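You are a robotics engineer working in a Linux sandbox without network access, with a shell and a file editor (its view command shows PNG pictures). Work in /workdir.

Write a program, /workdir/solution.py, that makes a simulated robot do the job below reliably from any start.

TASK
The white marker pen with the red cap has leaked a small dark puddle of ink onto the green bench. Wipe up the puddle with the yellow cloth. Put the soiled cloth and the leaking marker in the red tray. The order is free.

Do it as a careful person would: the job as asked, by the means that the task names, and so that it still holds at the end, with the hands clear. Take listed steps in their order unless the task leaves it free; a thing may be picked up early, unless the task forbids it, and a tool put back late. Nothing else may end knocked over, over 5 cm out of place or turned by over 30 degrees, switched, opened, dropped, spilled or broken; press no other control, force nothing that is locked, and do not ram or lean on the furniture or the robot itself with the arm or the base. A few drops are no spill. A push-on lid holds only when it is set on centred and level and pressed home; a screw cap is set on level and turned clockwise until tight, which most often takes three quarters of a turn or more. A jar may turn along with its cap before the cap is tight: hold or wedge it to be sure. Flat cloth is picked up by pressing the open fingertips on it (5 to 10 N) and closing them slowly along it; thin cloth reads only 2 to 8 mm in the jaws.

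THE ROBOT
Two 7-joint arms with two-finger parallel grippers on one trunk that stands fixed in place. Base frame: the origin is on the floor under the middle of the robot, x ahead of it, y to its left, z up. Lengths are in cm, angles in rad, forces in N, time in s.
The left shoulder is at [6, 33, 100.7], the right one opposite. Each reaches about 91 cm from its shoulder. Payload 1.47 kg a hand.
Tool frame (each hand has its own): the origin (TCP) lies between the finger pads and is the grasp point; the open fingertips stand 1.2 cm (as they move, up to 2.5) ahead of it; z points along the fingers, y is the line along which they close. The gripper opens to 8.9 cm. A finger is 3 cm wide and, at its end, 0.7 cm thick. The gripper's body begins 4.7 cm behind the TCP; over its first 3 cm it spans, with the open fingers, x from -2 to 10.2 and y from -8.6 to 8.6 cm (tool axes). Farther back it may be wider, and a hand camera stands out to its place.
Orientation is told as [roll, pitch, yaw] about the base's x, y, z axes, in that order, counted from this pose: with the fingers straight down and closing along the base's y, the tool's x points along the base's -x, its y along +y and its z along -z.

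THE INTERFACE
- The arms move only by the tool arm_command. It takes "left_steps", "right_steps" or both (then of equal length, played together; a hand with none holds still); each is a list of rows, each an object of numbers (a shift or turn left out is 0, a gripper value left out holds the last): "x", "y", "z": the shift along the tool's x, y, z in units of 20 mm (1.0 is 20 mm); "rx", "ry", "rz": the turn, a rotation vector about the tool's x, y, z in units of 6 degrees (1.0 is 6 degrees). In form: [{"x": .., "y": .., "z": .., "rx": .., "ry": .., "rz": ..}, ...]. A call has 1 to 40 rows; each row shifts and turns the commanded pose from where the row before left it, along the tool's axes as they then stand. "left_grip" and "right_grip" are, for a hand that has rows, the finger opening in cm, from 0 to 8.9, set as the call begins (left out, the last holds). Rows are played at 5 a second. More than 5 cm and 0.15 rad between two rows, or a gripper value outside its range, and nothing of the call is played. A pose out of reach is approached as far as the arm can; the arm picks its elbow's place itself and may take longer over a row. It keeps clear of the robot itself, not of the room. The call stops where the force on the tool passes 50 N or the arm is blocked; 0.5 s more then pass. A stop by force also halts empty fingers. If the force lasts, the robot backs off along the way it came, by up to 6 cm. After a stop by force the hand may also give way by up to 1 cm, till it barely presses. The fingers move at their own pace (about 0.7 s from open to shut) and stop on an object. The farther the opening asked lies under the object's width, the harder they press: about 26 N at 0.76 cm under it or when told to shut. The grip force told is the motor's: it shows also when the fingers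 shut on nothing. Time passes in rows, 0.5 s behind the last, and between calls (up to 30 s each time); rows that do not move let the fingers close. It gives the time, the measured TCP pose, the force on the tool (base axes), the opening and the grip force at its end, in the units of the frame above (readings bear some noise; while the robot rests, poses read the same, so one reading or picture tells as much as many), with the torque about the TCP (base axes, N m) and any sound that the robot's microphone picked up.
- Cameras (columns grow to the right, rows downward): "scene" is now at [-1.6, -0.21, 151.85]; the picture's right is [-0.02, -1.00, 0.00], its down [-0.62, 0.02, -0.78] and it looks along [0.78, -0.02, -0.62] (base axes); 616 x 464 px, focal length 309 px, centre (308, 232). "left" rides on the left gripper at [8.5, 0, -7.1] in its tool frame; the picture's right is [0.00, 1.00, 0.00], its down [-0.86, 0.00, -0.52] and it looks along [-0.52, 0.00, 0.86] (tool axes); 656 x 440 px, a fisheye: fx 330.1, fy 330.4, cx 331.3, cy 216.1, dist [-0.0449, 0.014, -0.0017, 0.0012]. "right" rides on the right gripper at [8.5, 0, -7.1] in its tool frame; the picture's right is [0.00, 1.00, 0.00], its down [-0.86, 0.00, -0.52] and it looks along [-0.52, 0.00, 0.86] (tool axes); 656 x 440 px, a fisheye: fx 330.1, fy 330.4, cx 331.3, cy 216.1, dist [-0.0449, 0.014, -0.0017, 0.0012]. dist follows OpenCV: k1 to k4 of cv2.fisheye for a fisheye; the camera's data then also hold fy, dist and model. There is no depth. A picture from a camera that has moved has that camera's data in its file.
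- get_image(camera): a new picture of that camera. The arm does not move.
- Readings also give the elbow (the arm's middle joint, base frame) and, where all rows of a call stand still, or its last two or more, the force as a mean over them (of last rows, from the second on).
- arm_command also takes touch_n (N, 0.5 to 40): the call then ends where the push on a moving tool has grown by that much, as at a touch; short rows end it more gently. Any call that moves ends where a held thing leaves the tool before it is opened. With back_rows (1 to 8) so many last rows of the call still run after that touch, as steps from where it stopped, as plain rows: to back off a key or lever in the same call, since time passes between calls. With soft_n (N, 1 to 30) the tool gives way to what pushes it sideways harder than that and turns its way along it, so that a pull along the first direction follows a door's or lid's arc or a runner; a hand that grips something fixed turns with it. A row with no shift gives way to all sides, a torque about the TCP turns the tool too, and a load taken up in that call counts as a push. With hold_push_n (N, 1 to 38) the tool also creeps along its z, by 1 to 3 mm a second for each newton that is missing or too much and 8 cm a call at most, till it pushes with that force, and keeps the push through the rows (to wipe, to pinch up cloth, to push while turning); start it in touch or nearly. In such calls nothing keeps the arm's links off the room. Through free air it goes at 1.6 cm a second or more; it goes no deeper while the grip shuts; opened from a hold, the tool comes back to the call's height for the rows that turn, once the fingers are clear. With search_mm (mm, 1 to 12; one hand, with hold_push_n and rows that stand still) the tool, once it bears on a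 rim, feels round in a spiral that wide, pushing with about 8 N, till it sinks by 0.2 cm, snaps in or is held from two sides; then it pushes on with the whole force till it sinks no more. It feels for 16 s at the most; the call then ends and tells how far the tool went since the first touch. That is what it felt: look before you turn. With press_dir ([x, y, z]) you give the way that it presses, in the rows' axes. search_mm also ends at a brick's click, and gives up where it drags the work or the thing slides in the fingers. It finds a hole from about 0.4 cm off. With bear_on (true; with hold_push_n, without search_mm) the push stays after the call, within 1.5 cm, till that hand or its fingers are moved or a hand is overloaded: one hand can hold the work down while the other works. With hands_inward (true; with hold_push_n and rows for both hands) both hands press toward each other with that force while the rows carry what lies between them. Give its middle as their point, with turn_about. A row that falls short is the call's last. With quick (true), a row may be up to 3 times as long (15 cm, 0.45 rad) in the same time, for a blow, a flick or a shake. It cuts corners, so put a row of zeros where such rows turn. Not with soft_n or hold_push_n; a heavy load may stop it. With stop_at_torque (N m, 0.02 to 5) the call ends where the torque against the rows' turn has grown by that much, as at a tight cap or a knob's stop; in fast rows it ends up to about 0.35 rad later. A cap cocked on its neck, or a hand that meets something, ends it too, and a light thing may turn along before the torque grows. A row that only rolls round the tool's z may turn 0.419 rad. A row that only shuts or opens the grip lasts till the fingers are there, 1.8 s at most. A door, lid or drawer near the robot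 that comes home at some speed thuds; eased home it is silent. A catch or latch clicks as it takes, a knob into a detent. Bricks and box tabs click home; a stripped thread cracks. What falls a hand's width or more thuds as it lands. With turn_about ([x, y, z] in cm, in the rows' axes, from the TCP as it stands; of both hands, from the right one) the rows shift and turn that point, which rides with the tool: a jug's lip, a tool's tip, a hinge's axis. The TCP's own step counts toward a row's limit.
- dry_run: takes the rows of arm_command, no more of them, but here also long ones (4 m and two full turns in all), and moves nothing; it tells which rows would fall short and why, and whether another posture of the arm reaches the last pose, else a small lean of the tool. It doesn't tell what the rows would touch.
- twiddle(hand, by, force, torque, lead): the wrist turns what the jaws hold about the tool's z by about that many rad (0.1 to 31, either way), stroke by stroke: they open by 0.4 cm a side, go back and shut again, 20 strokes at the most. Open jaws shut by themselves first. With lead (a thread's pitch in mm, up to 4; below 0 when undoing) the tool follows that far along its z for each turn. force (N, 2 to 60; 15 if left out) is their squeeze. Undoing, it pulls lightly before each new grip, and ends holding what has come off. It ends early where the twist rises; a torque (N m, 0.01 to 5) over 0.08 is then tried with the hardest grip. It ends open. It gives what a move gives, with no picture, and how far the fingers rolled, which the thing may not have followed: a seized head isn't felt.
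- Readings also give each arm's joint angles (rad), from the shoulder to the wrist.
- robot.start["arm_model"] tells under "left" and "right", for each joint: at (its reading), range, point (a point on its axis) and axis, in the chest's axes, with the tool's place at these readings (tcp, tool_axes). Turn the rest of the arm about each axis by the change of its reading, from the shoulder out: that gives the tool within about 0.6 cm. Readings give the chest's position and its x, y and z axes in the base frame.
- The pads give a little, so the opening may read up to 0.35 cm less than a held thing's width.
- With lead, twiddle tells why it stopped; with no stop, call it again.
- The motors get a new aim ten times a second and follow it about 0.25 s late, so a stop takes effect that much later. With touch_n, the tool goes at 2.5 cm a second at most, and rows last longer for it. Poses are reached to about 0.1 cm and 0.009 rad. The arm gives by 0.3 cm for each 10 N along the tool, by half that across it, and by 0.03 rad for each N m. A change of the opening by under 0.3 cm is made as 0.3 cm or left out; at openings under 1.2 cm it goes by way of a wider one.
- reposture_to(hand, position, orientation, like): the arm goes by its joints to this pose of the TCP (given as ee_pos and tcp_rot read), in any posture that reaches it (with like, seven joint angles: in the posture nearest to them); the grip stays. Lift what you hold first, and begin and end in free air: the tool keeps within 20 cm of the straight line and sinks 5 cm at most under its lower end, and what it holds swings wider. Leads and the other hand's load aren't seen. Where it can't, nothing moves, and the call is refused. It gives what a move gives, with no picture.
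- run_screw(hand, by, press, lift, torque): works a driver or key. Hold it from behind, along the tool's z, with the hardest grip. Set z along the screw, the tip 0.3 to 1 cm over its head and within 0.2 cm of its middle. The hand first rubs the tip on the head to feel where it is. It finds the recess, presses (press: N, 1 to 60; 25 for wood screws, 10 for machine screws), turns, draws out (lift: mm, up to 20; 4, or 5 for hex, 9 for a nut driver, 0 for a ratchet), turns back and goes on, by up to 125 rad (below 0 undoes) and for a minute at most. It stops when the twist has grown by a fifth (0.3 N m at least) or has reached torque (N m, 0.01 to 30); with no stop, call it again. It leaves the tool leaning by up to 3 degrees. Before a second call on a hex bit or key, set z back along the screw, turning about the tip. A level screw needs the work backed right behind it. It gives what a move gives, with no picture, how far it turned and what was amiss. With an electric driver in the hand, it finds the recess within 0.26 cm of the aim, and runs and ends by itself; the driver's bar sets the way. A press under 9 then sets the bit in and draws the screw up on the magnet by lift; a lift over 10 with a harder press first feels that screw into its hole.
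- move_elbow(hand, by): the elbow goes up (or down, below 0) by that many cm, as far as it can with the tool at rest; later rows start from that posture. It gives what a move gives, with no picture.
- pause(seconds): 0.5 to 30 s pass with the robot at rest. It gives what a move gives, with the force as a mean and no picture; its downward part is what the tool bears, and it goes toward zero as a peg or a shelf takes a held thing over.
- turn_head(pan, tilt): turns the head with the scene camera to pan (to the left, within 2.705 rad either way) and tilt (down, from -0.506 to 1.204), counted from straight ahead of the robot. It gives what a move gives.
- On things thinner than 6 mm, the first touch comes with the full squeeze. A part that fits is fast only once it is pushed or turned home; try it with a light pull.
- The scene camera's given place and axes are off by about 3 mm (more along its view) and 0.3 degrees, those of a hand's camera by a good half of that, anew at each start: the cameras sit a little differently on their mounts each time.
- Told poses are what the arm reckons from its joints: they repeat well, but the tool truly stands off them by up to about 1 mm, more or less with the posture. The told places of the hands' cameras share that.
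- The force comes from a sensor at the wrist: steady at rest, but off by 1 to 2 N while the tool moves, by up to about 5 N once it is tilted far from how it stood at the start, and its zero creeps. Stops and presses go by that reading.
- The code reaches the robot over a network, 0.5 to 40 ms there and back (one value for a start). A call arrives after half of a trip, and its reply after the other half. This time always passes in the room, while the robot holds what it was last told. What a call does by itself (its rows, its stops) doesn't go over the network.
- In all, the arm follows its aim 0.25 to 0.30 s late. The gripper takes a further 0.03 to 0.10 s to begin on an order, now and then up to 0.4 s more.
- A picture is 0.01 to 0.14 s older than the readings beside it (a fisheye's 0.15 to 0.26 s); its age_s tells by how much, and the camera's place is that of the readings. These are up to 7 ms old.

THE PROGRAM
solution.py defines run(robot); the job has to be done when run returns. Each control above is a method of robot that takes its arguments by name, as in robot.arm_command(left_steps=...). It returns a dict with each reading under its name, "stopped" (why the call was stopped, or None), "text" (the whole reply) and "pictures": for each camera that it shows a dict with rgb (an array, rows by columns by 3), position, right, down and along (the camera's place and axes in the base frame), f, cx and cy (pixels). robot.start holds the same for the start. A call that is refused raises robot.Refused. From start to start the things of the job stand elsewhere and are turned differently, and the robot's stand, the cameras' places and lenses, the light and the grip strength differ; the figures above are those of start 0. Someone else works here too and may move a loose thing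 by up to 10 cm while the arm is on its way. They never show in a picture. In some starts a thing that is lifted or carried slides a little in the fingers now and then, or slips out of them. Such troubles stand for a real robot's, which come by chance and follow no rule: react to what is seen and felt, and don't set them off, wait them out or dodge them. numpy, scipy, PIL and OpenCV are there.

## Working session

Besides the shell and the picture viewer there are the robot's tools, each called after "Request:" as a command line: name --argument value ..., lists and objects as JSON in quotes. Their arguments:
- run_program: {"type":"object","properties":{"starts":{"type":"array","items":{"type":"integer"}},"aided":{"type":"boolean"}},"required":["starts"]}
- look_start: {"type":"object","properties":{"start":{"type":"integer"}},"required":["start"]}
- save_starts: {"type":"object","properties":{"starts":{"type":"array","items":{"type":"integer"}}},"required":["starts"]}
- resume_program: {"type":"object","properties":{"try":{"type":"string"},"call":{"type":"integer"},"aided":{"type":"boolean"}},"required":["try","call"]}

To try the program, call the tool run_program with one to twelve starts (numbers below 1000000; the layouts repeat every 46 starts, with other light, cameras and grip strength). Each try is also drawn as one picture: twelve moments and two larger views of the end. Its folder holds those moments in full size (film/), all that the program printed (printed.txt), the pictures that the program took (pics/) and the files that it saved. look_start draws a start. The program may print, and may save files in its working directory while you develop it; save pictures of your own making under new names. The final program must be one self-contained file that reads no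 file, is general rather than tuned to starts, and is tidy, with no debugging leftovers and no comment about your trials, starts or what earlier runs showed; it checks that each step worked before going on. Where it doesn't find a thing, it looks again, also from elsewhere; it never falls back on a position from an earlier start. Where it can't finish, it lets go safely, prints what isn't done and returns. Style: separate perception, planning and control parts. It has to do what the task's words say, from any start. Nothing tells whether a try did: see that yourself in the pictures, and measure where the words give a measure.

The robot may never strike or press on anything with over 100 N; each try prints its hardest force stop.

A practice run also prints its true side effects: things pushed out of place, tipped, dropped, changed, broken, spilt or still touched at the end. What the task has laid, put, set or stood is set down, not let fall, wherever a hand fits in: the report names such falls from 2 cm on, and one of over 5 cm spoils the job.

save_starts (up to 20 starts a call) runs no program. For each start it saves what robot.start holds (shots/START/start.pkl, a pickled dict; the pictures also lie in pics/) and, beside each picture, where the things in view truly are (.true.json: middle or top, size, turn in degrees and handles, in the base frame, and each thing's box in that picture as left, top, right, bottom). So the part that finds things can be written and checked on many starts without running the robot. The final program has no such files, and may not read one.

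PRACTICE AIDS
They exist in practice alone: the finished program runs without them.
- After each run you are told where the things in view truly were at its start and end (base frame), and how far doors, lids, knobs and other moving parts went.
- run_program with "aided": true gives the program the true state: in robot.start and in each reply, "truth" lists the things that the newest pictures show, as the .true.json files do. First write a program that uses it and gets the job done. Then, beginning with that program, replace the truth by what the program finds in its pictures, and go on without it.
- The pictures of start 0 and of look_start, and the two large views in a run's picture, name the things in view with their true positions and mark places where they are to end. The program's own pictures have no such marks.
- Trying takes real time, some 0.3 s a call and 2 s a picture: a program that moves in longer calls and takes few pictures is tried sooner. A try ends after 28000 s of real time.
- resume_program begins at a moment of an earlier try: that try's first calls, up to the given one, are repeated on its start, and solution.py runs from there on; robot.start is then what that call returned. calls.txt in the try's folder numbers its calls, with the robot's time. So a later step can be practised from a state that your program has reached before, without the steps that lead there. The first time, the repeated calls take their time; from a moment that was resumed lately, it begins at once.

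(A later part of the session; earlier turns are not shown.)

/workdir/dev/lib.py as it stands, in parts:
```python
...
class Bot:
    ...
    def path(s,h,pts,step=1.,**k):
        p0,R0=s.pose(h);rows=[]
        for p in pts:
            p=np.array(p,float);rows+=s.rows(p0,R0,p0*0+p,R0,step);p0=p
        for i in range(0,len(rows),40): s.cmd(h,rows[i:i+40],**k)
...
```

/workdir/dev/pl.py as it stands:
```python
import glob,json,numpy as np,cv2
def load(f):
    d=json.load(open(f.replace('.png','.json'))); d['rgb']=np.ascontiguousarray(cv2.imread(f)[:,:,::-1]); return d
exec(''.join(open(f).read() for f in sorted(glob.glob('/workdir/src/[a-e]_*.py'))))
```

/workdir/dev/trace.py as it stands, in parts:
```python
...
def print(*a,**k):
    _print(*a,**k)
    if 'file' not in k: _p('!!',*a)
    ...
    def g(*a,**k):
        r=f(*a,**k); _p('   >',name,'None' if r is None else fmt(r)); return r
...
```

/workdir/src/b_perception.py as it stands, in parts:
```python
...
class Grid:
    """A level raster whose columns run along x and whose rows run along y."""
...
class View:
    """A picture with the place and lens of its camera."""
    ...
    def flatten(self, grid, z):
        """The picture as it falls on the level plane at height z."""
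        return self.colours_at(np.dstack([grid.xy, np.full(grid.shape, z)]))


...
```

View /workdir/v/m.png

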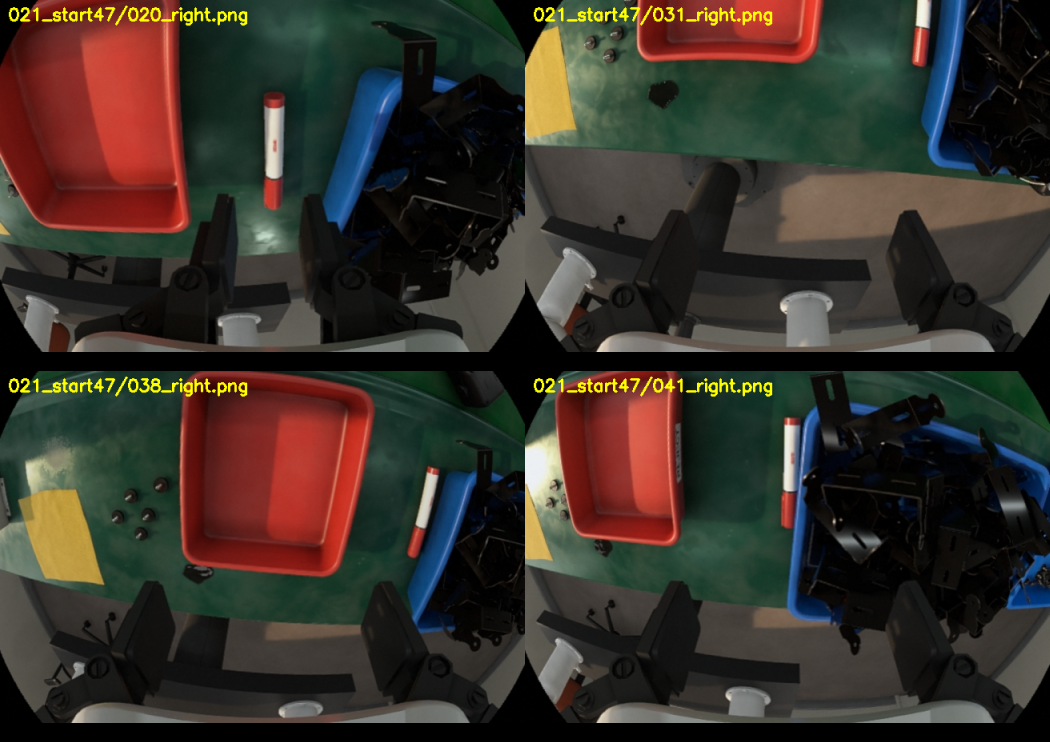

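```bash
cd /workdir; python3 - <<'E'
import sys; sys.path.insert(0,'dev')
from pl import *
for run,n,oy,ox in (('021_start47',38,0,-5),('021_start47',20,0,-5),('016_start10',109,0,5)):
    v=View(load(f'runs/{run}/pics/{n:03d}_right.png')); g=Grid((66+ox,-40),(14,6),0.05)
    b=v.flatten(g,76.0).blue
    print(run,n,v.position.round(1),'foot',[round(g.xy[:,c][b[:,c]][:,1].max()-oy,1) if b[:,c].any() else None for c in range(100,560,60)])
v=View(load('runs/016_start10/pics/109_right.png'))
a=cv2.resize(load('runs/016_start10/pics/109_right.png')['rgb'][140:290,250:580],None,fx=3,fy=3,interpolation=cv2.INTER_CUBIC)
p=load('runs/021_start47/pics/020_right.png')
b=cv2.resize(p['rgb'][40:300,380:600],None,fx=450/260,fy=450/260,interpolation=cv2.INTER_CUBIC)
cv2.imwrite('v/m.png',np.clip(np.hstack([a,b])[:,:,::-1]*1.5,0,255).astype(np.uint8))
E
```

```text
021_start47 38 [ 77.6 -15.9 107.4] foot [np.float64(-43.8), np.float64(-42.2), np.float64(-42.2), np.float64(-42.1), np.float64(-42.2), np.float64(-42.1), np.float64(-42.0), np.float64(-42.0)]
021_start47 20 [ 80.6 -28.8  97.2] foot [np.float64(-46.0), np.float64(-43.0), np.float64(-42.0), np.float64(-42.0), np.float64(-42.0), np.float64(-41.9), np.float64(-41.8), np.float64(-41.8)]
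016_start10 109 [ 65.  -17.9  92.1] foot [np.float64(-45.0), np.float64(-42.0), np.float64(-41.9), np.float64(-41.8), np.float64(-41.9), np.float64(-41.8), np.float64(-41.6), np.float64(-41.8)]
```

View /workdir/v/m.png

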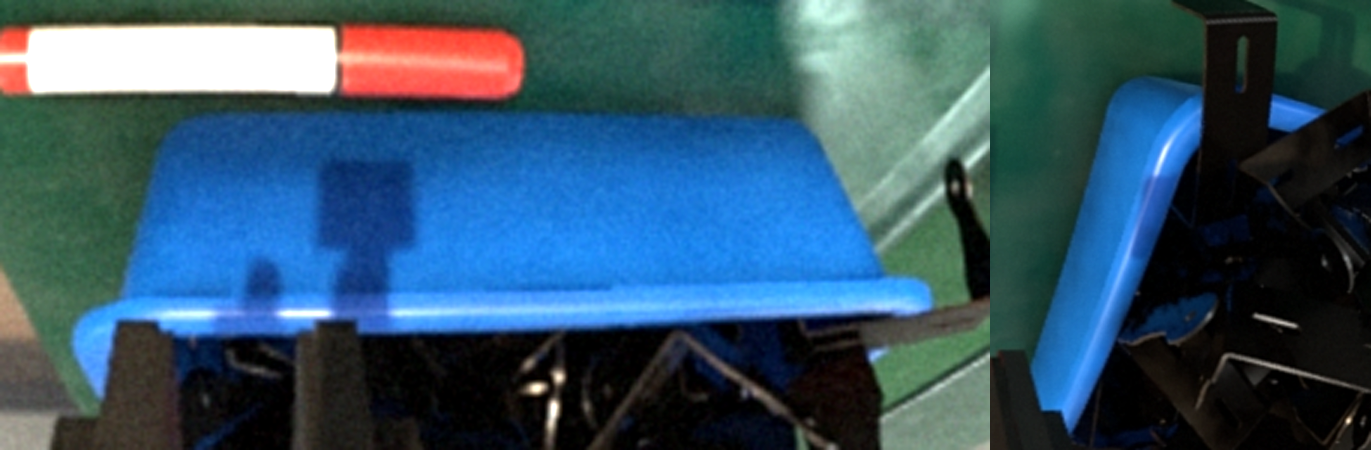

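```bash
cd /workdir && wc -l src/* && cat src/a_head.py src/c_planning.py
```

```text
   44 src/a_head.py
  348 src/b_perception.py
  402 src/c_planning.py
  161 src/d_control.py
  523 src/e_job.py
 1478 total
"""Wipe up the ink with the cloth; put the cloth and the marker in the red tray.

Perception flattens camera pictures onto level planes and finds the things by
colour and size. Planning chooses hand poses that are in reach and clear of the
containers. Control turns poses into arm rows. The job ties these together and
checks every step. Lengths are in cm, angles in rad, all in the base frame.
"""
from dataclasses import dataclass, replace
from itertools import combinations, product

import cv2
import numpy as np
from scipy import ndimage
from scipy.spatial.transform import Rotation

TRAY_LENGTH, TRAY_WIDTH, TRAY_HEIGHT = 22.0, 19.0, 5.5
TRAY_WALL, TRAY_FLOOR = 1.2, 0.3
BIN_HEIGHT, BIN_LIP, BIN_HEAP = 7.5, 2.0, 17.0
MARKER_LENGTH, MARKER_RADIUS = 13.5, 0.9
BARREL_LENGTH, BARREL_SHIFT = 7.7, 1.9
FINGERTIP = 2.45
UP = np.array([0.0, 0.0, 1.0])


def heading(angle):
    return np.array([np.cos(angle), np.sin(angle)])


def bearing(vector):
    return float(np.arctan2(vector[1], vector[0]))


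def at_height(xy, z):
    return np.array([xy[0], xy[1], z], float)


def unit(vector):
    return vector / np.linalg.norm(vector)


def distance(a, b):
    return float(np.linalg.norm(np.subtract(a, b)))


# ------------------------------------------------------------------ planning

FINGERS_DOWN = np.diag([-1.0, 1.0, -1.0])
HAND_CAMERA = np.array([8.5, 0.0, -7.1])
ROLLING_OPENING, MARKER_OPENING, CLOTH_OPENING, FULL_OPENING = 1.5, 3.0, 6.0, 8.9
LOOK, STANDOFF, RUN_UP = 24.0, 13.0, 13.0
TRAY_PLAY = 4.4


@dataclass
class Pose:
    """The TCP's place, the hand's unwrapped yaw, and the way and angle that the fingers lean."""
    position: np.ndarray
    yaw: float
    lean: np.ndarray

    def __post_init__(self):
        tilt = Rotation.from_rotvec([self.lean[1], -self.lean[0], 0.0])
        self.axes = (tilt * Rotation.from_rotvec(self.yaw * UP)).as_matrix() @ FINGERS_DOWN

    @classmethod
    def from_axes(cls, position, axes, near_yaw=0.0):
        lean = heading(bearing(axes[:, 2])) * np.arccos(np.clip(-axes[2, 2], -1, 1))
        upright = Rotation.from_rotvec([-lean[1], lean[0], 0.0]).as_matrix() @ axes
        turn = (bearing(-upright[:, 0]) - near_yaw + np.pi) % (2 * np.pi) - np.pi
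        return cls(np.array(position, float), near_yaw + turn, lean)

    @classmethod
    def aimed(cls, point, ahead, yaw, lean):
        """The pose that has the point so far ahead of the TCP."""
        return cls(np.array(point, float), yaw, lean).backed(ahead)

    @property
    def tip(self):
        return self.position + FINGERTIP * self.axes[:, 2]

    def shifted(self, by):
        return replace(self, position=self.position + by)

    def backed(self, by):
        return self.shifted(-by * self.axes[:, 2])

    def backed_to(self, z):
        """Backed out along the fingers until the TCP is no lower than z."""
        return self.backed(max(0.0, z - self.position[2]) / -self.axes[2, 2])

    def towards(self, other, part):
        return Pose(self.position + part * (other.position - self.position),
                    self.yaw + part * (other.yaw - self.yaw), self.lean + part * (other.lean - self.lean))

    def carry(self, points):
        """Points of the tool frame in the base frame."""
        return points @ self.axes.T + self.position


class Reach:
    """What one arm can get to, judged by its wrist's place and its last joint's range."""

    def __init__(self, side, start):
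        model = start['arm_model'][side]
        shoulder, _, _, elbow, wrist = np.array(model['point'])[:5]
        along, _, ahead = (model['tcp'] - wrist) @ np.array(model['tool_axes']).T
        self.outward = 1.0 if side == 'left' else -1.0
        self.shoulder = shoulder + start['chest position']
        self.span = distance(shoulder, elbow) + distance(elbow, wrist) - 1.8
        self.hand_length = abs(ahead)
        self.wrist_offset = np.sqrt(distance(model['tcp'], wrist) ** 2 - ahead ** 2)

    def bearing_of(self, point):
        return bearing(point[:2] - self.shoulder[:2])

    def flange(self, pose):
        return pose.position - self.hand_length * pose.axes[:, 2] - self.shoulder

    def stretch(self, pose):
        """The least distance from the shoulder to the wrist."""
        flange = self.flange(pose)
        lengthwise = flange @ pose.axes[:, 2]
        return np.hypot(lengthwise, np.sqrt(max(flange @ flange - lengthwise ** 2, 0.0)) - self.wrist_offset)

    def admit(self, pose):
        """The pose with its yaw wound into the last joint's range, or None if out of reach."""
        towards = bearing(self.flange(pose))
        turn = self.outward * (pose.yaw - towards) % (2 * np.pi)
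        if not (15 < self.stretch(pose) < self.span and 0.25 < turn < 5.4):
            return None
        return replace(pose, yaw=towards + self.outward * turn)

    def drawn_in(self, pose):
        """The pose moved level towards the shoulder as far as it takes to be in reach."""
        inward = at_height(-heading(self.bearing_of(pose.position)), 0.0)
        poses = (pose.shifted(by * inward) for by in np.arange(0.0, 15.0, 0.5))
        return next((near for near in poses if self.stretch(near) < self.span), pose)

    def aim(self, point, ahead, yaw, least_lean=0.0):
        """The most upright pose in reach that has the point so far ahead of the TCP."""
        outward = heading(self.bearing_of(point))
        poses = (self.admit(Pose.aimed(point, ahead, yaw, outward * lean))
                 for lean in np.arange(least_lean, 0.9, 0.04))
        return next((pose for pose in poses if pose), None)

    def easy_yaw(self, point):
        """A yaw at which the camera looks away from the shoulder."""
        return self.bearing_of(point) + 0.5 * self.outward

    def high_pose(self, ahead, aside):
        place = self.shoulder + (ahead, aside * self.outward, 8.0)
        return Pose(place, self.easy_yaw(place), np.zeros(2))

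    def parking(self):
        return self.high_pose(20.0, 28.0)

    def ready(self):
        return self.high_pose(44.0, -8.0)

    def plain_posture(self, pose):
        """Rough joint angles for the pose with the shoulder facing it and the elbow up."""
        towards = self.bearing_of(pose.position)
        return [-self.outward * towards, 0.1, 0.0, 1.6, 0.0, 1.5, self.outward * (pose.yaw - towards) - np.pi]


def hand_outline(opening):
    """Points on the hand's surface, in the tool frame."""
    finger = [(0.7, FINGERTIP), (1.4, 1.6), (1.5, 0.0), (1.5, -1.5)]
    linkage = [(2.1, -2.3), (3.1, -3.1), (4.1, -3.8), (5.1, -4.4), (4.4, -6.0)]
    points = [(x, side * (opening / 2 + y), z) for side in (-1, 1)
              for part, xs in ((finger, (-1.6, 0, 1.6)), (linkage, (-1.2, 1.2))) for x in xs for y, z in part]
    points += product((-2.4, 2.4), (-5.3, -2.5, 0, 2.5, 5.3), (-4.7,))
    points += product((-3.2, 0, 3.2), (-5.3, 0, 5.3), (-8.0, -11.5, -15.0, -20.0))
    points += product((-5.6,), (-1.6, 1.6), (-8.5, -12.0))
    points += product((7.0, 10.3), (-1.7, 1.7), (-5.8, -9.5))
    return np.array(points)


class Room:
    """The bench, the tray's walls and the bins with their heaps, as things to keep clear of."""

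    def __init__(self, bench, tray, bins):
        self.bench, self.tray = bench, tray
        self.bin_distance = WORK_AREA.signed_distance(bins)

    def gaps(self, points, in_tray=False):
        """How far each point is from the containers, for a hand inside or outside the tray."""
        xy, height = points[..., :2], points[..., 2] - self.bench
        to_bin, to_rim = WORK_AREA.sample(self.bin_distance, xy), self.tray.signed_distance(xy)
        to_wall = -to_rim - TRAY_WALL if in_tray else to_rim
        solids = ((to_wall, TRAY_HEIGHT), (to_bin, BIN_HEIGHT), (to_bin + 1.2, BIN_HEAP))
        return np.min([np.maximum(beside, height - top) for beside, top in solids], axis=0)

    def in_tray(self, point):
        return self.tray.signed_distance(point[:2]) < -TRAY_WALL

    def floor_under(self, point):
        return self.bench + TRAY_FLOOR * self.in_tray(point)

    def clearance(self, poses, outline):
        """The least gap to the containers, and of the hand's body to the bench."""
        points = np.array([pose.carry(outline) for pose in poses])
        body = points[:, outline[:, 2] < -3.0, 2]
        return min(self.gaps(points, self.in_tray(poses[0].tip)).min(), body.min() - self.bench)

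    def approach_clearance(self, pose, outline):
        return self.clearance([pose.backed(by) for by in (0, 1.5, 3, 5, 8, 12, 16, 20)], outline)


@dataclass
class Approach:
    """Where the hand comes down at the marker; with a stroke it is to roll the marker, not to take it."""
    pose: Pose
    opening: float
    stroke: np.ndarray = None


def cheapest(options, penalty):
    """Of (cost, choice) pairs, the choice with the least cost plus penalty."""
    best, least = None, np.inf
    for cost, choice in sorted(options, key=lambda option: option[0]):
        if cost >= least:
            break
        total = cost + penalty(choice)
        if total < least:
            best, least = choice, total
    return best


def crowding(clearance):
    return np.inf if clearance < -0.4 else max(0.0, 1.5 - clearance) + 8 * max(0.0, 0.5 - clearance)


def plan_look(reach, room, point, yaw_now):
    """A pose above the point from which no container hides it."""
    yaws = [yaw_now] + [reach.easy_yaw(point) + reach.outward * turn for turn in np.arange(0.0, 4.6, 0.5)]
    poses = filter(None, (reach.aim(point, LOOK, yaw) for yaw in yaws))

    def penalty(pose):
        gaps = room.gaps(np.linspace(point + 2 * UP, pose.carry(HAND_CAMERA), 30), room.in_tray(point))
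        return max(0.0, min(gaps[0], 2.5) - gaps.min())
    return cheapest([(0.1 * rank, pose) for rank, pose in enumerate(poses)], penalty)


def plan_marker_grasp(reach, room, marker, yaw_now, blocked):
    """Fingers across the marker, leaning a little from what stands next to it, and unlike the blocked tries."""
    outline = hand_outline(MARKER_OPENING)
    floor = room.floor_under(marker.centre)
    axis = at_height(heading(marker.angle), 0.0)
    options = []
    for flip, roll, pitch in product((0, np.pi), np.radians(np.arange(-21, 22, 3)), np.radians(np.arange(-30, 31, 10))):
        turn = Rotation.from_rotvec(roll * axis) * Rotation.from_euler('yz', [pitch, marker.angle + flip])
        axes = turn.as_matrix() @ FINGERS_DOWN
        for offset in np.arange(-4.0, 4.1, 1.0):
            pose = Pose.from_axes(at_height(marker.along(offset), floor + MARKER_RADIUS), axes)
            pose = reach.admit(pose.backed((pose.carry(outline)[:, 2].min() - floor) / axes[2, 2]))
            if pose:
                cost = 3.5 * abs(roll) + 3 * abs(pitch) + 0.2 * abs(offset) + 0.08 * abs(pose.yaw - yaw_now)
                cost += 2 * sum(distance(pose.backed(8).position, old.backed(8).position) < 1.2 for old in blocked)
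                options.append((cost, pose))
    margin = 0.4 + 0.3 * len(blocked)

    def penalty(pose):
        clearance = room.approach_clearance(pose, outline)
        return np.inf if clearance < min(margin, 1.3) else crowding(clearance)

    pose = cheapest(options, penalty)
    return pose and Approach(pose, MARKER_OPENING)


def plan_rolling(reach, room, marker, yaw_now):
    """Fingertips on top of the marker, and the stroke that rolls it away from the nearest wall."""
    outline = hand_outline(ROLLING_OPENING)
    z = room.floor_under(marker.centre) + MARKER_RADIUS
    across = [heading(marker.angle + side * np.pi / 2) for side in (1, -1)]
    away = max(across, key=lambda way: room.gaps(marker.axis(z) + at_height(3 * way, 0.0)).mean())
    options = []
    for flip, lean, pitch in product((0, np.pi), np.radians(np.arange(0, 37, 4)), np.radians(np.arange(-24, 25, 8))):
        above = Pose.aimed(at_height(marker.centre, z), FINGERTIP + MARKER_RADIUS, bearing(away) + flip,
                           pitch * heading(marker.angle) - lean * away)
        for overreach in (-0.6, -0.3, 0.0):
            pose = reach.admit(above.shifted(overreach * np.cos(flip) * above.axes[:, 0]))
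            if pose:
                cost = 2 * lean + 4 * abs(pitch) - 3 * overreach + 0.08 * abs(pose.yaw - yaw_now)
                options.append((cost, Approach(pose, ROLLING_OPENING, (1 + np.cos(lean)) * (overreach + 1.0) * away)))
    return cheapest(options, lambda approach: crowding(room.approach_clearance(approach.pose, outline)))


def plan_marker_placing(reach, room, held, yaw_now):
    """The marker level on the tray's floor, to one side so that the cloth has room.

    held gives points on the marker's axis in the tool frame, from end to end.
    """
    tray, outline = room.tray, hand_outline(MARKER_OPENING)
    axis = unit(held[-1] - held[0])
    below = unit(np.array([0.0, 0.0, 1.0]) - axis[2] * axis)
    in_hand = np.array([axis, np.cross(below, axis), below])
    options = []
    for quarter, aside, roll in product(range(4), np.arange(-4.5, 4.6, 1.5), np.radians(np.arange(-36, 37, 4))):
        angle = tray.angle + quarter * np.pi / 2
        level = at_height(heading(angle), 0.0)
        on_floor = np.array([level, np.cross(-UP, level), -UP]).T
        axes = Rotation.from_rotvec(roll * level).as_matrix() @ on_floor @ in_hand
        middle = at_height(tray.centre + aside * heading(angle + np.pi / 2),
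                           room.bench + TRAY_FLOOR + MARKER_RADIUS + 0.25)
        pose = reach.admit(Pose.from_axes(middle - axes @ held.mean(0), axes))
        if pose:
            pose = pose.shifted(UP * max(0.0, room.bench + TRAY_FLOOR + 0.1 - pose.carry(outline)[:, 2].min()))
            cost = 3 * abs(roll) + 0.3 * (4.5 - abs(aside)) + 0.2 * abs(pose.yaw - yaw_now) + 0.4 * (quarter % 2)
            options.append((cost, pose))

    def penalty(pose):
        if not reach.admit(pose.shifted(7 * UP)):
            return np.inf
        return crowding(room.clearance([pose, pose.shifted(3 * UP)], np.vstack([outline, held])) - 0.6)
    return cheapest(options, penalty)


def plan_low_route(reach, room, start, end, held):
    """Raised poses through which hand and marker pass clear, as low as they can be."""
    outline = np.vstack([hand_outline(2 * MARKER_RADIUS), held])
    for height in (7.5, 10.0, 13.0, 16.0, BIN_HEAP + 3):
        first, last = (reach.drawn_in(pose.backed_to(pose.position[2] + room.bench + height - lowest))
                       for pose, lowest in ((start, start.carry(held)[:, 2].min()), (end, end.carry(held)[:, 2].min())))
        unturned = reach.drawn_in(replace(first, position=last.position))
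        enough = min(1.2, room.clearance([first], outline) - 0.1)
        for route in ([first, last], [first, unturned, last]):
            way = [a.towards(b, part) for a, b in zip(route, route[1:]) for part in np.linspace(0, 1, 25)]
            if room.clearance(way, outline) > enough:
                return route
    return [first, last]


def plan_pinch(reach, room, cloth, loose_distance, yaw_now):
    """Both fingertips flat on the cloth near its middle, and on nothing that lies under it."""
    grid = Grid(cloth.centre, 18.0, cloth.cell)
    depth = -grid.signed_distance(cloth.mask(grid))
    spots = grid.xy[::4, ::4][depth[::4, ::4] > 0.7]
    outline = hand_outline(CLOTH_OPENING)
    options = []
    for spot, inside, free in zip(spots, grid.sample(depth, spots), WORK_AREA.sample(loose_distance, spots)):
        cost = 0.25 * distance(spot, cloth.centre) + 2 * max(0.0, 2.5 - inside) + max(0.0, 6.0 - free)
        options += [(cost + 0.1 * abs(np.sin(turn)), (spot, reach.bearing_of(spot) + turn))
                    for turn in np.radians(np.arange(0, 360, 30))]

    def pose_for(spot, yaw):
        outward = heading(yaw) * np.sign(heading(yaw) @ (spot - reach.shoulder[:2]))
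        for lean in np.arange(0.0, 0.68, 0.06):
            tip = at_height(spot, room.floor_under(spot) + 1.5 * np.sin(lean))
            pose = reach.admit(Pose.aimed(tip, FINGERTIP, yaw, outward * lean))
            if pose:
                return pose
        return None

    def penalty(choice):
        pose = pose_for(*choice)
        if not pose:
            return np.inf
        clearance = room.approach_clearance(pose, outline)
        return 3 * np.linalg.norm(pose.lean) + 0.05 * abs(pose.yaw - yaw_now) + crowding(clearance - 0.5)

    choice = cheapest(options, penalty)
    return pose_for(*choice) if choice else None


def plan_run_up(reach, room, target, bare_distance, loose_distance, yaw_now):
    """The pose beside the ink from which the cloth, broadside on, has the freest way to slide over it."""
    options = []
    for angle, side in product(np.radians(np.arange(0, 360, 6)), (-1, 1)):
        lane = target + np.multiply.outer(np.linspace(-RUN_UP - 3, 3, 14), heading(angle))
        tight = np.maximum(0, 7 - WORK_AREA.sample(bare_distance, lane)) ** 2
        risky = np.maximum(0, 10 - WORK_AREA.sample(loose_distance, lane)) ** 2
        options.append((tight.mean() + 2 * risky.mean(), (angle, angle + side * np.pi / 2)))

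    def pose_for(angle, yaw):
        far_side = target + 3 * heading(reach.bearing_of(target))
        over = reach.aim(at_height(far_side, room.bench), FINGERTIP, yaw)
        beside = at_height(target - RUN_UP * heading(angle), room.bench)
        return over and reach.aim(beside, FINGERTIP, yaw, np.linalg.norm(over.lean))

    def penalty(choice):
        pose = pose_for(*choice)
        if not pose:
            return np.inf
        run = at_height(target - pose.tip[:2], 0.0)
        clearance = room.clearance([pose.shifted(part * run) for part in (0, 0.5, 1)], hand_outline(0.3))
        return 3 * np.linalg.norm(pose.lean) + 0.2 * abs(pose.yaw - yaw_now) + crowding(clearance - 0.5)

    choice = cheapest(options, penalty)
    return pose_for(*choice) if choice else None


def plan_strokes(start, target, tray):
    """From the run-up across the ink, then to and fro and in circles over it, clear of the tray."""
    ahead = unit(target - start)
    axes = np.array([ahead, (-ahead[1], ahead[0])])
    strokes = [(2.5, 0.0), (-3.0, 1.2), (2.5, 1.2), (-3.0, -1.2), (2.5, -1.2)]
    circles = [1.8 * heading(angle) for angle in np.arange(0, 6 * np.pi, np.pi / 6)]
    return tray.kept_off(target + np.array(strokes + circles + [(-4.0, 0.0)]) @ axes, 2.6)


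def plan_cloth_placing(reach, room, spot, yaw_now):
    """Fingertips just over the tray's floor, with the cloth's folds along the tray."""
    tip = at_height(spot, room.bench + TRAY_FLOOR + 2.0)
    poses = [(turn, reach.aim(tip, FINGERTIP, room.tray.angle + turn)) for turn in np.arange(8) * np.pi / 4]
    options = [(abs(np.sin(turn)) + 0.2 * abs(pose.yaw - yaw_now), pose) for turn, pose in poses if pose]
    return cheapest(options, lambda pose: crowding(room.clearance([pose], hand_outline(CLOTH_OPENING)) - 0.6))


def plan_tray_push(reach, room, points, gap, homes, loose_distance, yaw_now):
    """First and last pose of a push on a wall that takes the tray so far from the points, and leaves it near a home."""
    tray, outline = room.tray, hand_outline(FULL_OPENING)
    taken = (loose_distance < 0) | (room.bin_distance < 0)
    taken = WORK_AREA.xy[taken & (tray.signed_distance(WORK_AREA.xy) > 0)]
    options = []
    for quarter, flip in product(range(4), (0, np.pi)):
        angle = tray.angle + quarter * np.pi / 2
        shifts = np.multiply.outer(np.arange(1.0, 12.1, 0.5), heading(angle))
        shift = next((by for by in shifts if tray.signed_distance(points - by).min() > gap), None)
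        if shift is None:
            continue
        wall = tray.centre - heading(angle) * (TRAY_WIDTH if quarter % 2 else TRAY_LENGTH) / 2
        last = reach.aim(at_height(wall + shift - 1.4 * heading(angle), room.bench + 3.0), FINGERTIP, angle + flip)
        out_of_place = min(distance(tray.centre + shift, home) for home in homes)
        if last and out_of_place < TRAY_PLAY:
            swept = np.count_nonzero(tray.signed_distance(taken - shift) < -TRAY_WALL) * WORK_AREA.cell ** 2
            cost = out_of_place + 0.3 * np.linalg.norm(shift) + 0.3 * swept + 0.2 * abs(last.yaw - yaw_now)
            options.append((cost, (last.shifted(at_height(-shift - 1.8 * heading(angle), 0.0)), last)))
    return cheapest(options, lambda poses: crowding(room.approach_clearance(poses[0], outline)))


def plan_free_spot(reaches, room, bare_distance, near, room_needed):
    """A bare place near the given one that all these arms get to with little lean."""
    spots, free = WORK_AREA.xy[::6, ::6].reshape(-1, 2), bare_distance[::6, ::6].ravel()
    options = [(0.1 * distance(spot, near) + max(0.0, room_needed - width), spot)
               for spot, width in zip(spots, free) if width > room_needed / 2]

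    def penalty(spot):
        poses = [reach.aim(at_height(spot, room.bench), FINGERTIP, reach.easy_yaw(spot)) for reach in reaches]
        if not all(poses):
            return np.inf
        clearance = room.clearance(poses, hand_outline(MARKER_OPENING))
        return 8 * max(np.linalg.norm(pose.lean) for pose in poses) + crowding(clearance - 1.0)
    return cheapest(options, penalty)
```

```bash
cd /workdir && cat src/b_perception.py
```

```text
# ---------------------------------------------------------------- perception

class Grid:
    """A level raster whose columns run along x and whose rows run along y."""

    def __init__(self, centre, half, cell):
        self.cell = cell
        self.origin = np.subtract(centre, half).astype(float)
        columns, rows = (2 * np.broadcast_to(half, 2) / cell).astype(int) + 1
        self.shape = (rows, columns)
        self.xy = self.world(np.dstack(np.meshgrid(np.arange(columns), np.arange(rows))))

    def world(self, index):
        return self.origin + np.asarray(index, float) * self.cell

    def sample(self, layer, xy):
        index = np.moveaxis((np.asarray(xy) - self.origin) / self.cell, -1, 0)
        values = ndimage.map_coordinates(np.asarray(layer, np.float32), index[::-1].reshape(2, -1),
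                                         order=1, mode='nearest')
        return values.reshape(index.shape[1:])

    def signed_distance(self, mask):
        """Distance to the mask's edge, negative inside it."""
        def depth(area):
            return np.maximum(cv2.distanceTransform(area.astype(np.uint8), cv2.DIST_L2, 5) - 0.5, 0)
        return np.clip((depth(~mask) - depth(mask)) * self.cell, -99, 99)

    def grown(self, mask, by):
        return self.signed_distance(mask) <= by

    def area(self, mask):
        return float(np.count_nonzero(mask)) * self.cell ** 2

    def blobs(self, mask, least, most=np.inf):
        count, labels, stats, _ = cv2.connectedComponentsWithStats(mask.astype(np.uint8))
        areas = stats[:, cv2.CC_STAT_AREA] * self.cell ** 2
        return [labels == i for i in range(1, count) if least <= areas[i] <= most]


WORK_AREA = Grid((58.0, 0.0), (46.0, 66.0), 0.25)


class Colours:
    """Colour classes of a picture."""

    def __init__(self, rgb, seen):
        red, green, blue = np.moveaxis(rgb.astype(np.float32), -1, 0)
        hue, saturation, value = np.moveaxis(cv2.cvtColor(rgb, cv2.COLOR_RGB2HSV), -1, 0)
        self.seen = seen
        self.value = value
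        self.greenness = green - red
        self.green = (green - red > np.maximum(8, 0.09 * green)) & (blue < 1.08 * green)
        self.red = ((hue <= 8) | (hue >= 172)) & (saturation > 100) & (value > 40)
        self.blue = (hue > 98) & (hue < 112) & (saturation > 130) & (value > 30)
        self.yellow = (hue >= 16) & (hue <= 32) & (saturation > 85) & (value > 60)
        self.bright_yellow = self.yellow & (hue >= 19) & (saturation > 135)
        self.white = (saturation < 75) & (value > 90) & (green - red < 0.05 * green)
        self.dark = seen & (value < 45) & ~self.green & ~self.red & ~self.blue


class View:
    """A picture with the place and lens of its camera."""

    def __init__(self, picture):
        self.camera = picture
        self.rgb = cv2.GaussianBlur(np.ascontiguousarray(picture['rgb'], np.uint8), (0, 0), 0.7)
        self.position = np.array(picture['position'], float)
        self.axes = np.array([picture['right'], picture['down'], picture['along']], float)

    def project(self, points):
        camera = self.camera
        x, y, z = np.moveaxis((points - self.position) @ self.axes.T, -1, 0)
        radius = np.hypot(x, y) + 1e-9
        angle = np.arctan2(radius, z)
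        if camera.get('model') == 'fisheye':
            bent = angle * np.polyval([*camera['dist'][::-1], 1.0], angle ** 2)
        else:
            bent = np.tan(np.minimum(angle, 1.2))
        column = camera['cx'] + camera['f'] * bent * x / radius
        row = camera['cy'] + camera.get('fy', camera['f']) * bent * y / radius
        column[angle > 1.03] = -9
        return column.astype(np.float32), row.astype(np.float32)

    def colours_at(self, points):
        column, row = self.project(points)
        rows, columns = self.rgb.shape[:2]
        seen = (column >= 0) & (column <= columns - 1) & (row >= 0) & (row <= rows - 1)
        rgb = cv2.remap(self.rgb, column, row, cv2.INTER_LINEAR)
        rgb[~seen] = 0
        return Colours(rgb, seen)

    def flatten(self, grid, z):
        """The picture as it falls on the level plane at height z."""
        return self.colours_at(np.dstack([grid.xy, np.full(grid.shape, z)]))


@dataclass
class Tray:
    centre: np.ndarray
    angle: float

    def signed_distance(self, xy):
        """Distance to the rim's outer edge, negative inside it."""
        axes = np.array([heading(self.angle), heading(self.angle + np.pi / 2)])
        beyond = np.abs((xy - self.centre) @ axes.T) - (TRAY_LENGTH / 2, TRAY_WIDTH / 2)
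        return np.linalg.norm(np.maximum(beyond, 0), axis=-1) + np.minimum(beyond.max(-1), 0)

    def kept_off(self, xy, gap):
        """The points, moved outwards where they are nearer to the rim than the gap."""
        slope = [self.signed_distance(xy + step) - self.signed_distance(xy - step) for step in 0.5 * np.eye(2)]
        return xy + (np.maximum(0.0, gap - self.signed_distance(xy)) * slope).T


@dataclass
class Marker:
    centre: np.ndarray
    angle: float

    def along(self, offsets):
        """Points on the axis; the cap lies at positive offsets."""
        return self.centre + np.multiply.outer(offsets, heading(self.angle))

    def axis(self, z):
        """Points from end to end of the marker, at this height."""
        return np.array([at_height(xy, z) for xy in self.along(np.linspace(-0.5, 0.5, 7) * MARKER_LENGTH)])


@dataclass
class Patch:
    """Something flat on the bench, as the points that it covers."""
    points: np.ndarray
    cell: float

    @property
    def centre(self):
        return self.points.mean(0)

    @property
    def area(self):
        return len(self.points) * self.cell ** 2

    def mask(self, grid):
        index = np.rint((self.points - grid.origin) / grid.cell).astype(int)
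        index = index[((index >= 0) & (index < grid.shape[::-1])).all(1)]
        mask = np.zeros(grid.shape, bool)
        mask[index[:, 1], index[:, 0]] = True
        return grid.grown(mask, self.cell / 2)


def convex_fill(mask):
    filled = np.zeros(mask.shape, np.uint8)
    if mask.any():
        cv2.fillConvexPoly(filled, cv2.convexHull(cv2.findNonZero(mask.astype(np.uint8))), 1)
    return filled > 0


def find_bench_height(views):
    """The height at which the views agree best on where the bench is bare."""
    def agreement(grid, z):
        flats = [view.flatten(grid, z) for view in views]
        same = differing = 0
        for a, b in combinations(flats, 2):
            same += np.count_nonzero(a.bright_yellow & b.bright_yellow)
            differing += np.count_nonzero(a.bright_yellow & b.green | a.green & b.bright_yellow)
        return same / (same + differing + 30 / grid.cell ** 2)

    coarse = Grid((58.0, 0.0), (46.0, 66.0), 1.0)
    rough = max(np.arange(55.0, 96.0, 1.5), key=lambda z: agreement(coarse, z))
    fine = Grid((58.0, 0.0), (46.0, 66.0), 0.4)
    height = max(rough + np.arange(-1.5, 1.6, 0.25), key=lambda z: agreement(fine, z))
    return float(height) if agreement(fine, height) > 0.5 else None


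def find_tray(views, bench, known=None):
    """Fits the rim's rectangle to what is red both at rim height and at the bench.

    A known tray is kept unless the views clearly speak for another place.
    """
    grid = WORK_AREA
    red, bare = np.zeros(grid.shape, bool), np.zeros(grid.shape, bool)
    for view in views:
        rim, foot = view.flatten(grid, bench + TRAY_HEIGHT), view.flatten(grid, bench)
        red |= rim.red & grid.grown(foot.red, 1.0)
        bare |= rim.green | grid.grown(foot.green, -1.0)
    blobs = grid.blobs(red & ~bare, 40)
    if not blobs:
        return None
    evidence = np.where(bare, -1.0, red).astype(np.float32)
    middle = grid.xy[max(blobs, key=np.count_nonzero)].mean(0)
    local = Grid((0.0, 0.0), 24.0, 0.25)
    box = (int(TRAY_LENGTH / local.cell) + 1, int(TRAY_WIDTH / local.cell) + 1)

    def fit(angle):
        axes = np.array([heading(angle), heading(angle + np.pi / 2)])
        score = cv2.blur(grid.sample(evidence, middle + local.xy @ axes), box, borderType=cv2.BORDER_CONSTANT)
        return Tray(middle + local.xy[score >= score.max() - 0.002].mean(0) @ axes, angle)

    def support(tray):
        return float(evidence[tray.signed_distance(grid.xy) < 0].mean())

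    rough = max(map(fit, np.radians(np.arange(0, 180, 6))), key=support)
    tray = max(map(fit, rough.angle + np.radians(np.arange(-4, 5))), key=support)
    if support(tray) < 0.42:
        return None
    return known if known and support(known) > support(tray) - 0.07 else tray


def find_bins(view, bench, seen_from):
    """The footprint of the blue bins on WORK_AREA, with the part hidden behind the wall that faces seen_from."""
    def silhouette(z):
        blue = view.flatten(WORK_AREA, z).blue
        return convex_fill(np.any(WORK_AREA.blobs(blue, 12) or [blue & False], axis=0))

    seen = silhouette(bench + BIN_HEIGHT) & WORK_AREA.grown(silhouette(bench), BIN_LIP)
    if not seen.any():
        return seen
    towards = WORK_AREA.xy[seen] - seen_from
    behind = 12 * heading(bearing(towards[np.linalg.norm(towards, axis=1).argmin()]))
    return convex_fill(seen | ndimage.shift(seen, behind[::-1] / WORK_AREA.cell, order=0))


def find_marker(view, z, tray=None):
    """A white barrel whose axis lies at height z, with a red cap at one end."""
    flat = view.flatten(WORK_AREA, z)
    found = []
    for level in (90, 125, 160, 195, 230):
        for blob in WORK_AREA.blobs(flat.white & (flat.value > level), 4, 32):
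            grid = Grid(WORK_AREA.xy[blob].mean(0), 11.0, 0.1)
            found.append(measure_marker(grid, view, z, level, tray))
    return max(filter(None, found), key=lambda pair: pair[0], default=(0, None))[1]


def measure_marker(grid, view, z, level, tray):
    """Score and pose of the white blob of this brightness in the middle of the grid, if it is the marker."""
    flat, middle = view.flatten(grid, z), grid.xy.mean((0, 1))
    blobs = grid.blobs(ndimage.binary_fill_holes(flat.white & (flat.value > level)), 4, 32)
    if not blobs:
        return None
    points = min((grid.xy[blob] for blob in blobs), key=lambda p: distance(p.mean(0), middle))
    centre = points.mean(0)
    spread, axes = np.linalg.eigh(np.cov(points.T))
    width, length = np.sqrt(12 * spread)
    across, along = axes.T
    widening = np.hypot(1.0, (centre - view.position[:2]) @ across / (view.position[2] - z))
    if not (5.5 < length < 9.5 and 1.0 < width < 2 * MARKER_RADIUS * widening + 0.9):
        return None

    def share(layer, lengthwise, sideways):
        spots = [centre + a * along + b * widening * across for a, b in product(lengthwise, sideways)]
        return float(grid.sample(layer, np.array(spots)).mean())

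    def cap_likeness(side):
        stretch = side * (length / 2 + np.linspace(1.2, 3.8, 8))
        return share(flat.red, stretch, (-0.3, 0, 0.3)), share(flat.red, stretch, (-1.8, 1.8))

    side = max((1, -1), key=lambda s: np.dot(cap_likeness(s), (1, -0.6)))
    cap, red_beside_cap = cap_likeness(side)
    in_tray = tray is not None and tray.signed_distance(centre) < -2.0
    red_beside_barrel = share(flat.red, np.linspace(-3, 3, 7), (-1.6, 1.6))
    if cap < 0.6 or (not in_tray and max(red_beside_cap, red_beside_barrel) > 0.55):
        return None
    shift = 0.0 if in_tray else BARREL_SHIFT
    misfit = abs(length - BARREL_LENGTH) + 2 * abs(width - 2 * MARKER_RADIUS * widening) + level / 200
    return cap - 0.2 * misfit, Marker(centre + side * along * shift, bearing(side * along))


def find_marker_shift(view, ends):
    """How far the marker lies, towards its cap, from where these two ends are expected."""
    middle, axis = ends.mean(0), unit(ends[1] - ends[0])
    facing = unit(np.cross(axis, np.cross(view.position - middle, axis)))
    offsets = np.arange(-14.0, 14.0, 0.1)
    strip = view.colours_at(middle + MARKER_RADIUS * facing + offsets[None, :, None] * axis)
    redness = np.select([strip.red, strip.seen & ~strip.dark], [1, -1])[0]

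    def agreement(shift):
        marker = np.abs(offsets - shift) < MARKER_LENGTH / 2
        barrel = np.abs(offsets - shift + BARREL_SHIFT) < BARREL_LENGTH / 2
        return redness[marker & ~barrel].sum() - redness[barrel].sum() - 2 * abs(shift)
    return float(max(np.arange(-8.0, 8.1, 0.25), key=agreement))


def find_cloth(view, z):
    """The largest piece of yellow that is cloth-sized."""
    flat = view.flatten(WORK_AREA, z)
    blobs = [blob for blob in WORK_AREA.blobs(flat.yellow, 30, 600) if flat.bright_yellow[blob].mean() > 0.4]
    if not blobs:
        return None
    return Patch(WORK_AREA.xy[max(blobs, key=np.count_nonzero)], WORK_AREA.cell)


def islands(flat, least, most):
    """The blobs on WORK_AREA that have green all round them."""
    enclosed = ndimage.binary_fill_holes(flat.green) & ~flat.green
    return [ndimage.binary_fill_holes(blob) for blob in WORK_AREA.blobs(enclosed, least, most)]


def find_blots(view, bench):
    """Compact, partly black islands that have the size of a puddle."""
    flat = view.flatten(WORK_AREA, bench)
    coloured = flat.red | flat.blue | flat.bright_yellow
    return [blob for blob in islands(flat, 5, 32)
            if flat.dark[blob].mean() > 0.15 and coloured[blob].mean() < 0.1
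            and WORK_AREA.signed_distance(blob).min() < -1.15]


def find_puddle(views, bench):
    """The blot that two views show in the same place, as only a flat one does."""
    best, puddle = 0.62, None
    for first, second in combinations([find_blots(view, bench) for view in views], 2):
        for a, b in product(first, second):
            overlap = np.count_nonzero(a & b) / np.count_nonzero(a | b)
            if overlap > best:
                best, puddle = overlap, Patch(WORK_AREA.xy[a | b], WORK_AREA.cell)
    return puddle


def find_bare_bench(views, bench):
    """Where on WORK_AREA some view shows only bench or cloth."""
    flats = [view.flatten(WORK_AREA, bench) for view in views]
    bare = np.any([flat.green | flat.bright_yellow for flat in flats], axis=0)
    return ~np.any(WORK_AREA.blobs(~bare, 1.5), axis=0)


def find_loose_things(views, bench):
    """Where on WORK_AREA any view shows a small island that is darker than a glint."""
    loose = np.zeros(WORK_AREA.shape, bool)
    for view in views:
        flat = view.flatten(WORK_AREA, bench)
        for blob in islands(flat, 1.5, 40):
            around = ndimage.binary_dilation(blob, iterations=3) & ~blob
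            if np.percentile(flat.value[blob], 35) < 0.9 * np.median(flat.value[around]):
                loose |= blob
    return loose


def find_ink(view, bench, puddle):
    """The ink that is left about the puddle's place; None if that place is hidden."""
    grid = Grid(puddle.centre, 7.0, 0.08)
    flat = view.flatten(grid, bench)
    place = puddle.mask(grid)
    hidden = grid.grown(flat.yellow | flat.red | ~flat.seen, 0.6)
    if hidden[place].mean() > 0.05:
        return None
    surroundings = cv2.medianBlur(np.ascontiguousarray(flat.value), 31)
    ink = grid.grown(place, 1.5) & ~hidden & (flat.dark | (flat.value < 0.72 * surroundings))
    return Patch(grid.xy[ink], grid.cell)
```

```bash
cd /workdir && cat src/d_control.py
```

```text
# ------------------------------------------------------------------- control

class Setback(Exception):
    """A step did not work; it may be tried again after a new look."""


class Rig:
    """The robot with its newest readings."""

    def __init__(self, robot):
        self.robot = robot
        self.readings = robot.start

    def call(self, control, **arguments):
        """Runs one of the robot's controls; tells why it was stopped, if it was."""
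        try:
            self.readings = getattr(self.robot, control)(**arguments)
        except self.robot.Refused as refusal:
            raise Setback(f'a move was refused: {refusal}') from refusal
        return self.readings['stopped']

    def command(self, **arguments):
        return self.call('arm_command', **arguments)

    def view(self, camera):
        return View(self.robot.get_image(camera=camera)['pictures'][camera])

    def head_view(self, point):
        """Turns the head towards a point and takes a picture."""
        sight = point - self.robot.start['pictures']['scene']['position']
        tilt = np.arctan2(-sight[2], np.hypot(*sight[:2]))
        self.robot.turn_head(pan=bearing(sight), tilt=float(np.clip(tilt, -0.5, 1.2)))
        return self.view('scene')


class Arm:
    """One arm, moved from pose to pose; speeds are in cm a row."""

    ROWS_A_CALL = 40
    TURN_A_ROW = 0.12

    def __init__(self, rig, side):
        self.rig, self.side = rig, side
        self.reach = Reach(side, rig.robot.start)
        self.yaw = 0.0
        self.unwound = False
        self.load = None
        self.least_gap = 0.0

    def reading(self, name):
        return self.rig.readings[f'{self.side}_{name}']

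    @property
    def pose(self):
        axes = Rotation.from_euler('xyz', self.reading('tcp_rot')).as_matrix() @ FINGERS_DOWN
        return Pose.from_axes(self.reading('ee_pos'), axes, self.yaw)

    @property
    def gap(self):
        return self.reading('finger_gap')

    def view(self):
        return self.rig.view(self.side)

    def rows_through(self, poses, speed):
        steps = [self.pose]
        for target in poses:
            start = steps[-1]
            turn = abs(target.yaw - start.yaw) + distance(target.lean, start.lean)
            count = int(np.ceil(max(distance(start.position, target.position) / speed, turn / self.TURN_A_ROW, 1e-6)))
            steps += [start.towards(target, (i + 1) / count) for i in range(count)]
        rows = []
        for before, after in zip(steps, steps[1:]):
            shift = before.axes.T @ (after.position - before.position) / 2.0
            turn = Rotation.from_matrix(before.axes.T @ after.axes).as_rotvec() / np.radians(6)
            rows.append(dict(zip(('x', 'y', 'z', 'rx', 'ry', 'rz'), map(float, (*shift, *turn)))))
        return rows, [step.yaw for step in steps]

    def play(self, rows, yaws=None, opening=None, push=None, touch=None):
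        """Plays the rows; tells whether they all ran."""
        options = {}
        if opening is not None:
            options[f'{self.side}_grip'] = float(opening)
        if push:
            options.update(hold_push_n=push, press_dir=[float(part) for part in self.pose.axes.T @ -UP])
        if touch:
            options.update(touch_n=touch)
        batch = self.ROWS_A_CALL if yaws is None or np.ptp(yaws) < 2.8 else 22
        for first in range(0, len(rows), batch):
            stopped = self.rig.command(**{f'{self.side}_steps': rows[first:first + batch]}, **options)
            self.yaw = self.pose.yaw
            if stopped and self.load:
                self.rig.command(**{f'{self.side}_steps': [{}] * 3})
            self.check_load()
            if stopped:
                return False
        return True

    def check_load(self):
        if self.load and self.gap < self.least_gap:
            lost, self.load = self.load, None
            raise Setback(f'the {lost} slipped out of the {self.side} hand')

    def miss(self, target):
        pose = self.pose
        return distance(pose.position, target.position) + 12 * distance(pose.axes, target.axes)

    def move(self, target, speed=3.5, opening=None, slack=0.35):
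        """Goes to the pose through free air and makes sure that it got there."""
        if not target:
            raise Setback(f'a place is out of the {self.side} arm\'s reach')
        for _ in range(2):
            if self.miss(target) < slack and (opening is None or abs(opening - self.gap) < 0.3):
                return
            if not self.play(*self.rows_through([target], speed), opening=opening):
                raise Setback(f'the {self.side} hand was stopped on its way')
        if self.miss(target) > max(slack, 2.5):
            self.unwound = False
            raise Setback(f'the {self.side} hand did not get to its place')

    def unwind(self):
        """Goes by the joints to the ready pose, in a posture that leaves all of them room to turn."""
        ready = self.reach.ready()
        self.move(self.reach.drawn_in(self.pose.backed_to(ready.position[2])), slack=4.0)
        self.rig.call('reposture_to', hand=self.side, position=ready.position.tolist(),
                      orientation=[0.0, 0.0, ready.yaw], like=self.reach.plain_posture(ready))
        self.yaw, self.unwound = ready.yaw, True

    def feel(self, target, force=4.0, speed=0.5):
        """Goes towards the pose until a touch repeats at one place; tells how far short it ended."""
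        short = np.inf
        for _ in range(4):
            arrived = self.play(*self.rows_through([target], speed), touch=force)
            before, short = short, distance(self.pose.position, target.position)
            if arrived or before - short < 0.2:
                break
        return short

    def slide(self, spots, push, speed=1.0):
        """Slides the fingertips through the spots while pressing down."""
        pose = self.pose
        poses = [pose.shifted(at_height(spot - pose.tip[:2], 0.0)) for spot in spots]
        self.play([{}] * 4, push=push)
        if not self.play(self.rows_through(poses, speed)[0], push=push):
            raise Setback('a stroke along the bench was stopped')

    def set_opening(self, opening, push=None):
        self.play([{}] * 2, opening=opening, push=push)

    def grasp(self, name, least_gap):
        """Takes note of what the shut fingers hold."""
        if self.gap < least_gap:
            raise Setback(f'the {self.side} hand missed the {name}')
        self.load, self.least_gap = name, least_gap

    def release(self, opening):
        self.load = None
        self.set_opening(opening)
        self.play([{}] * 2)
```

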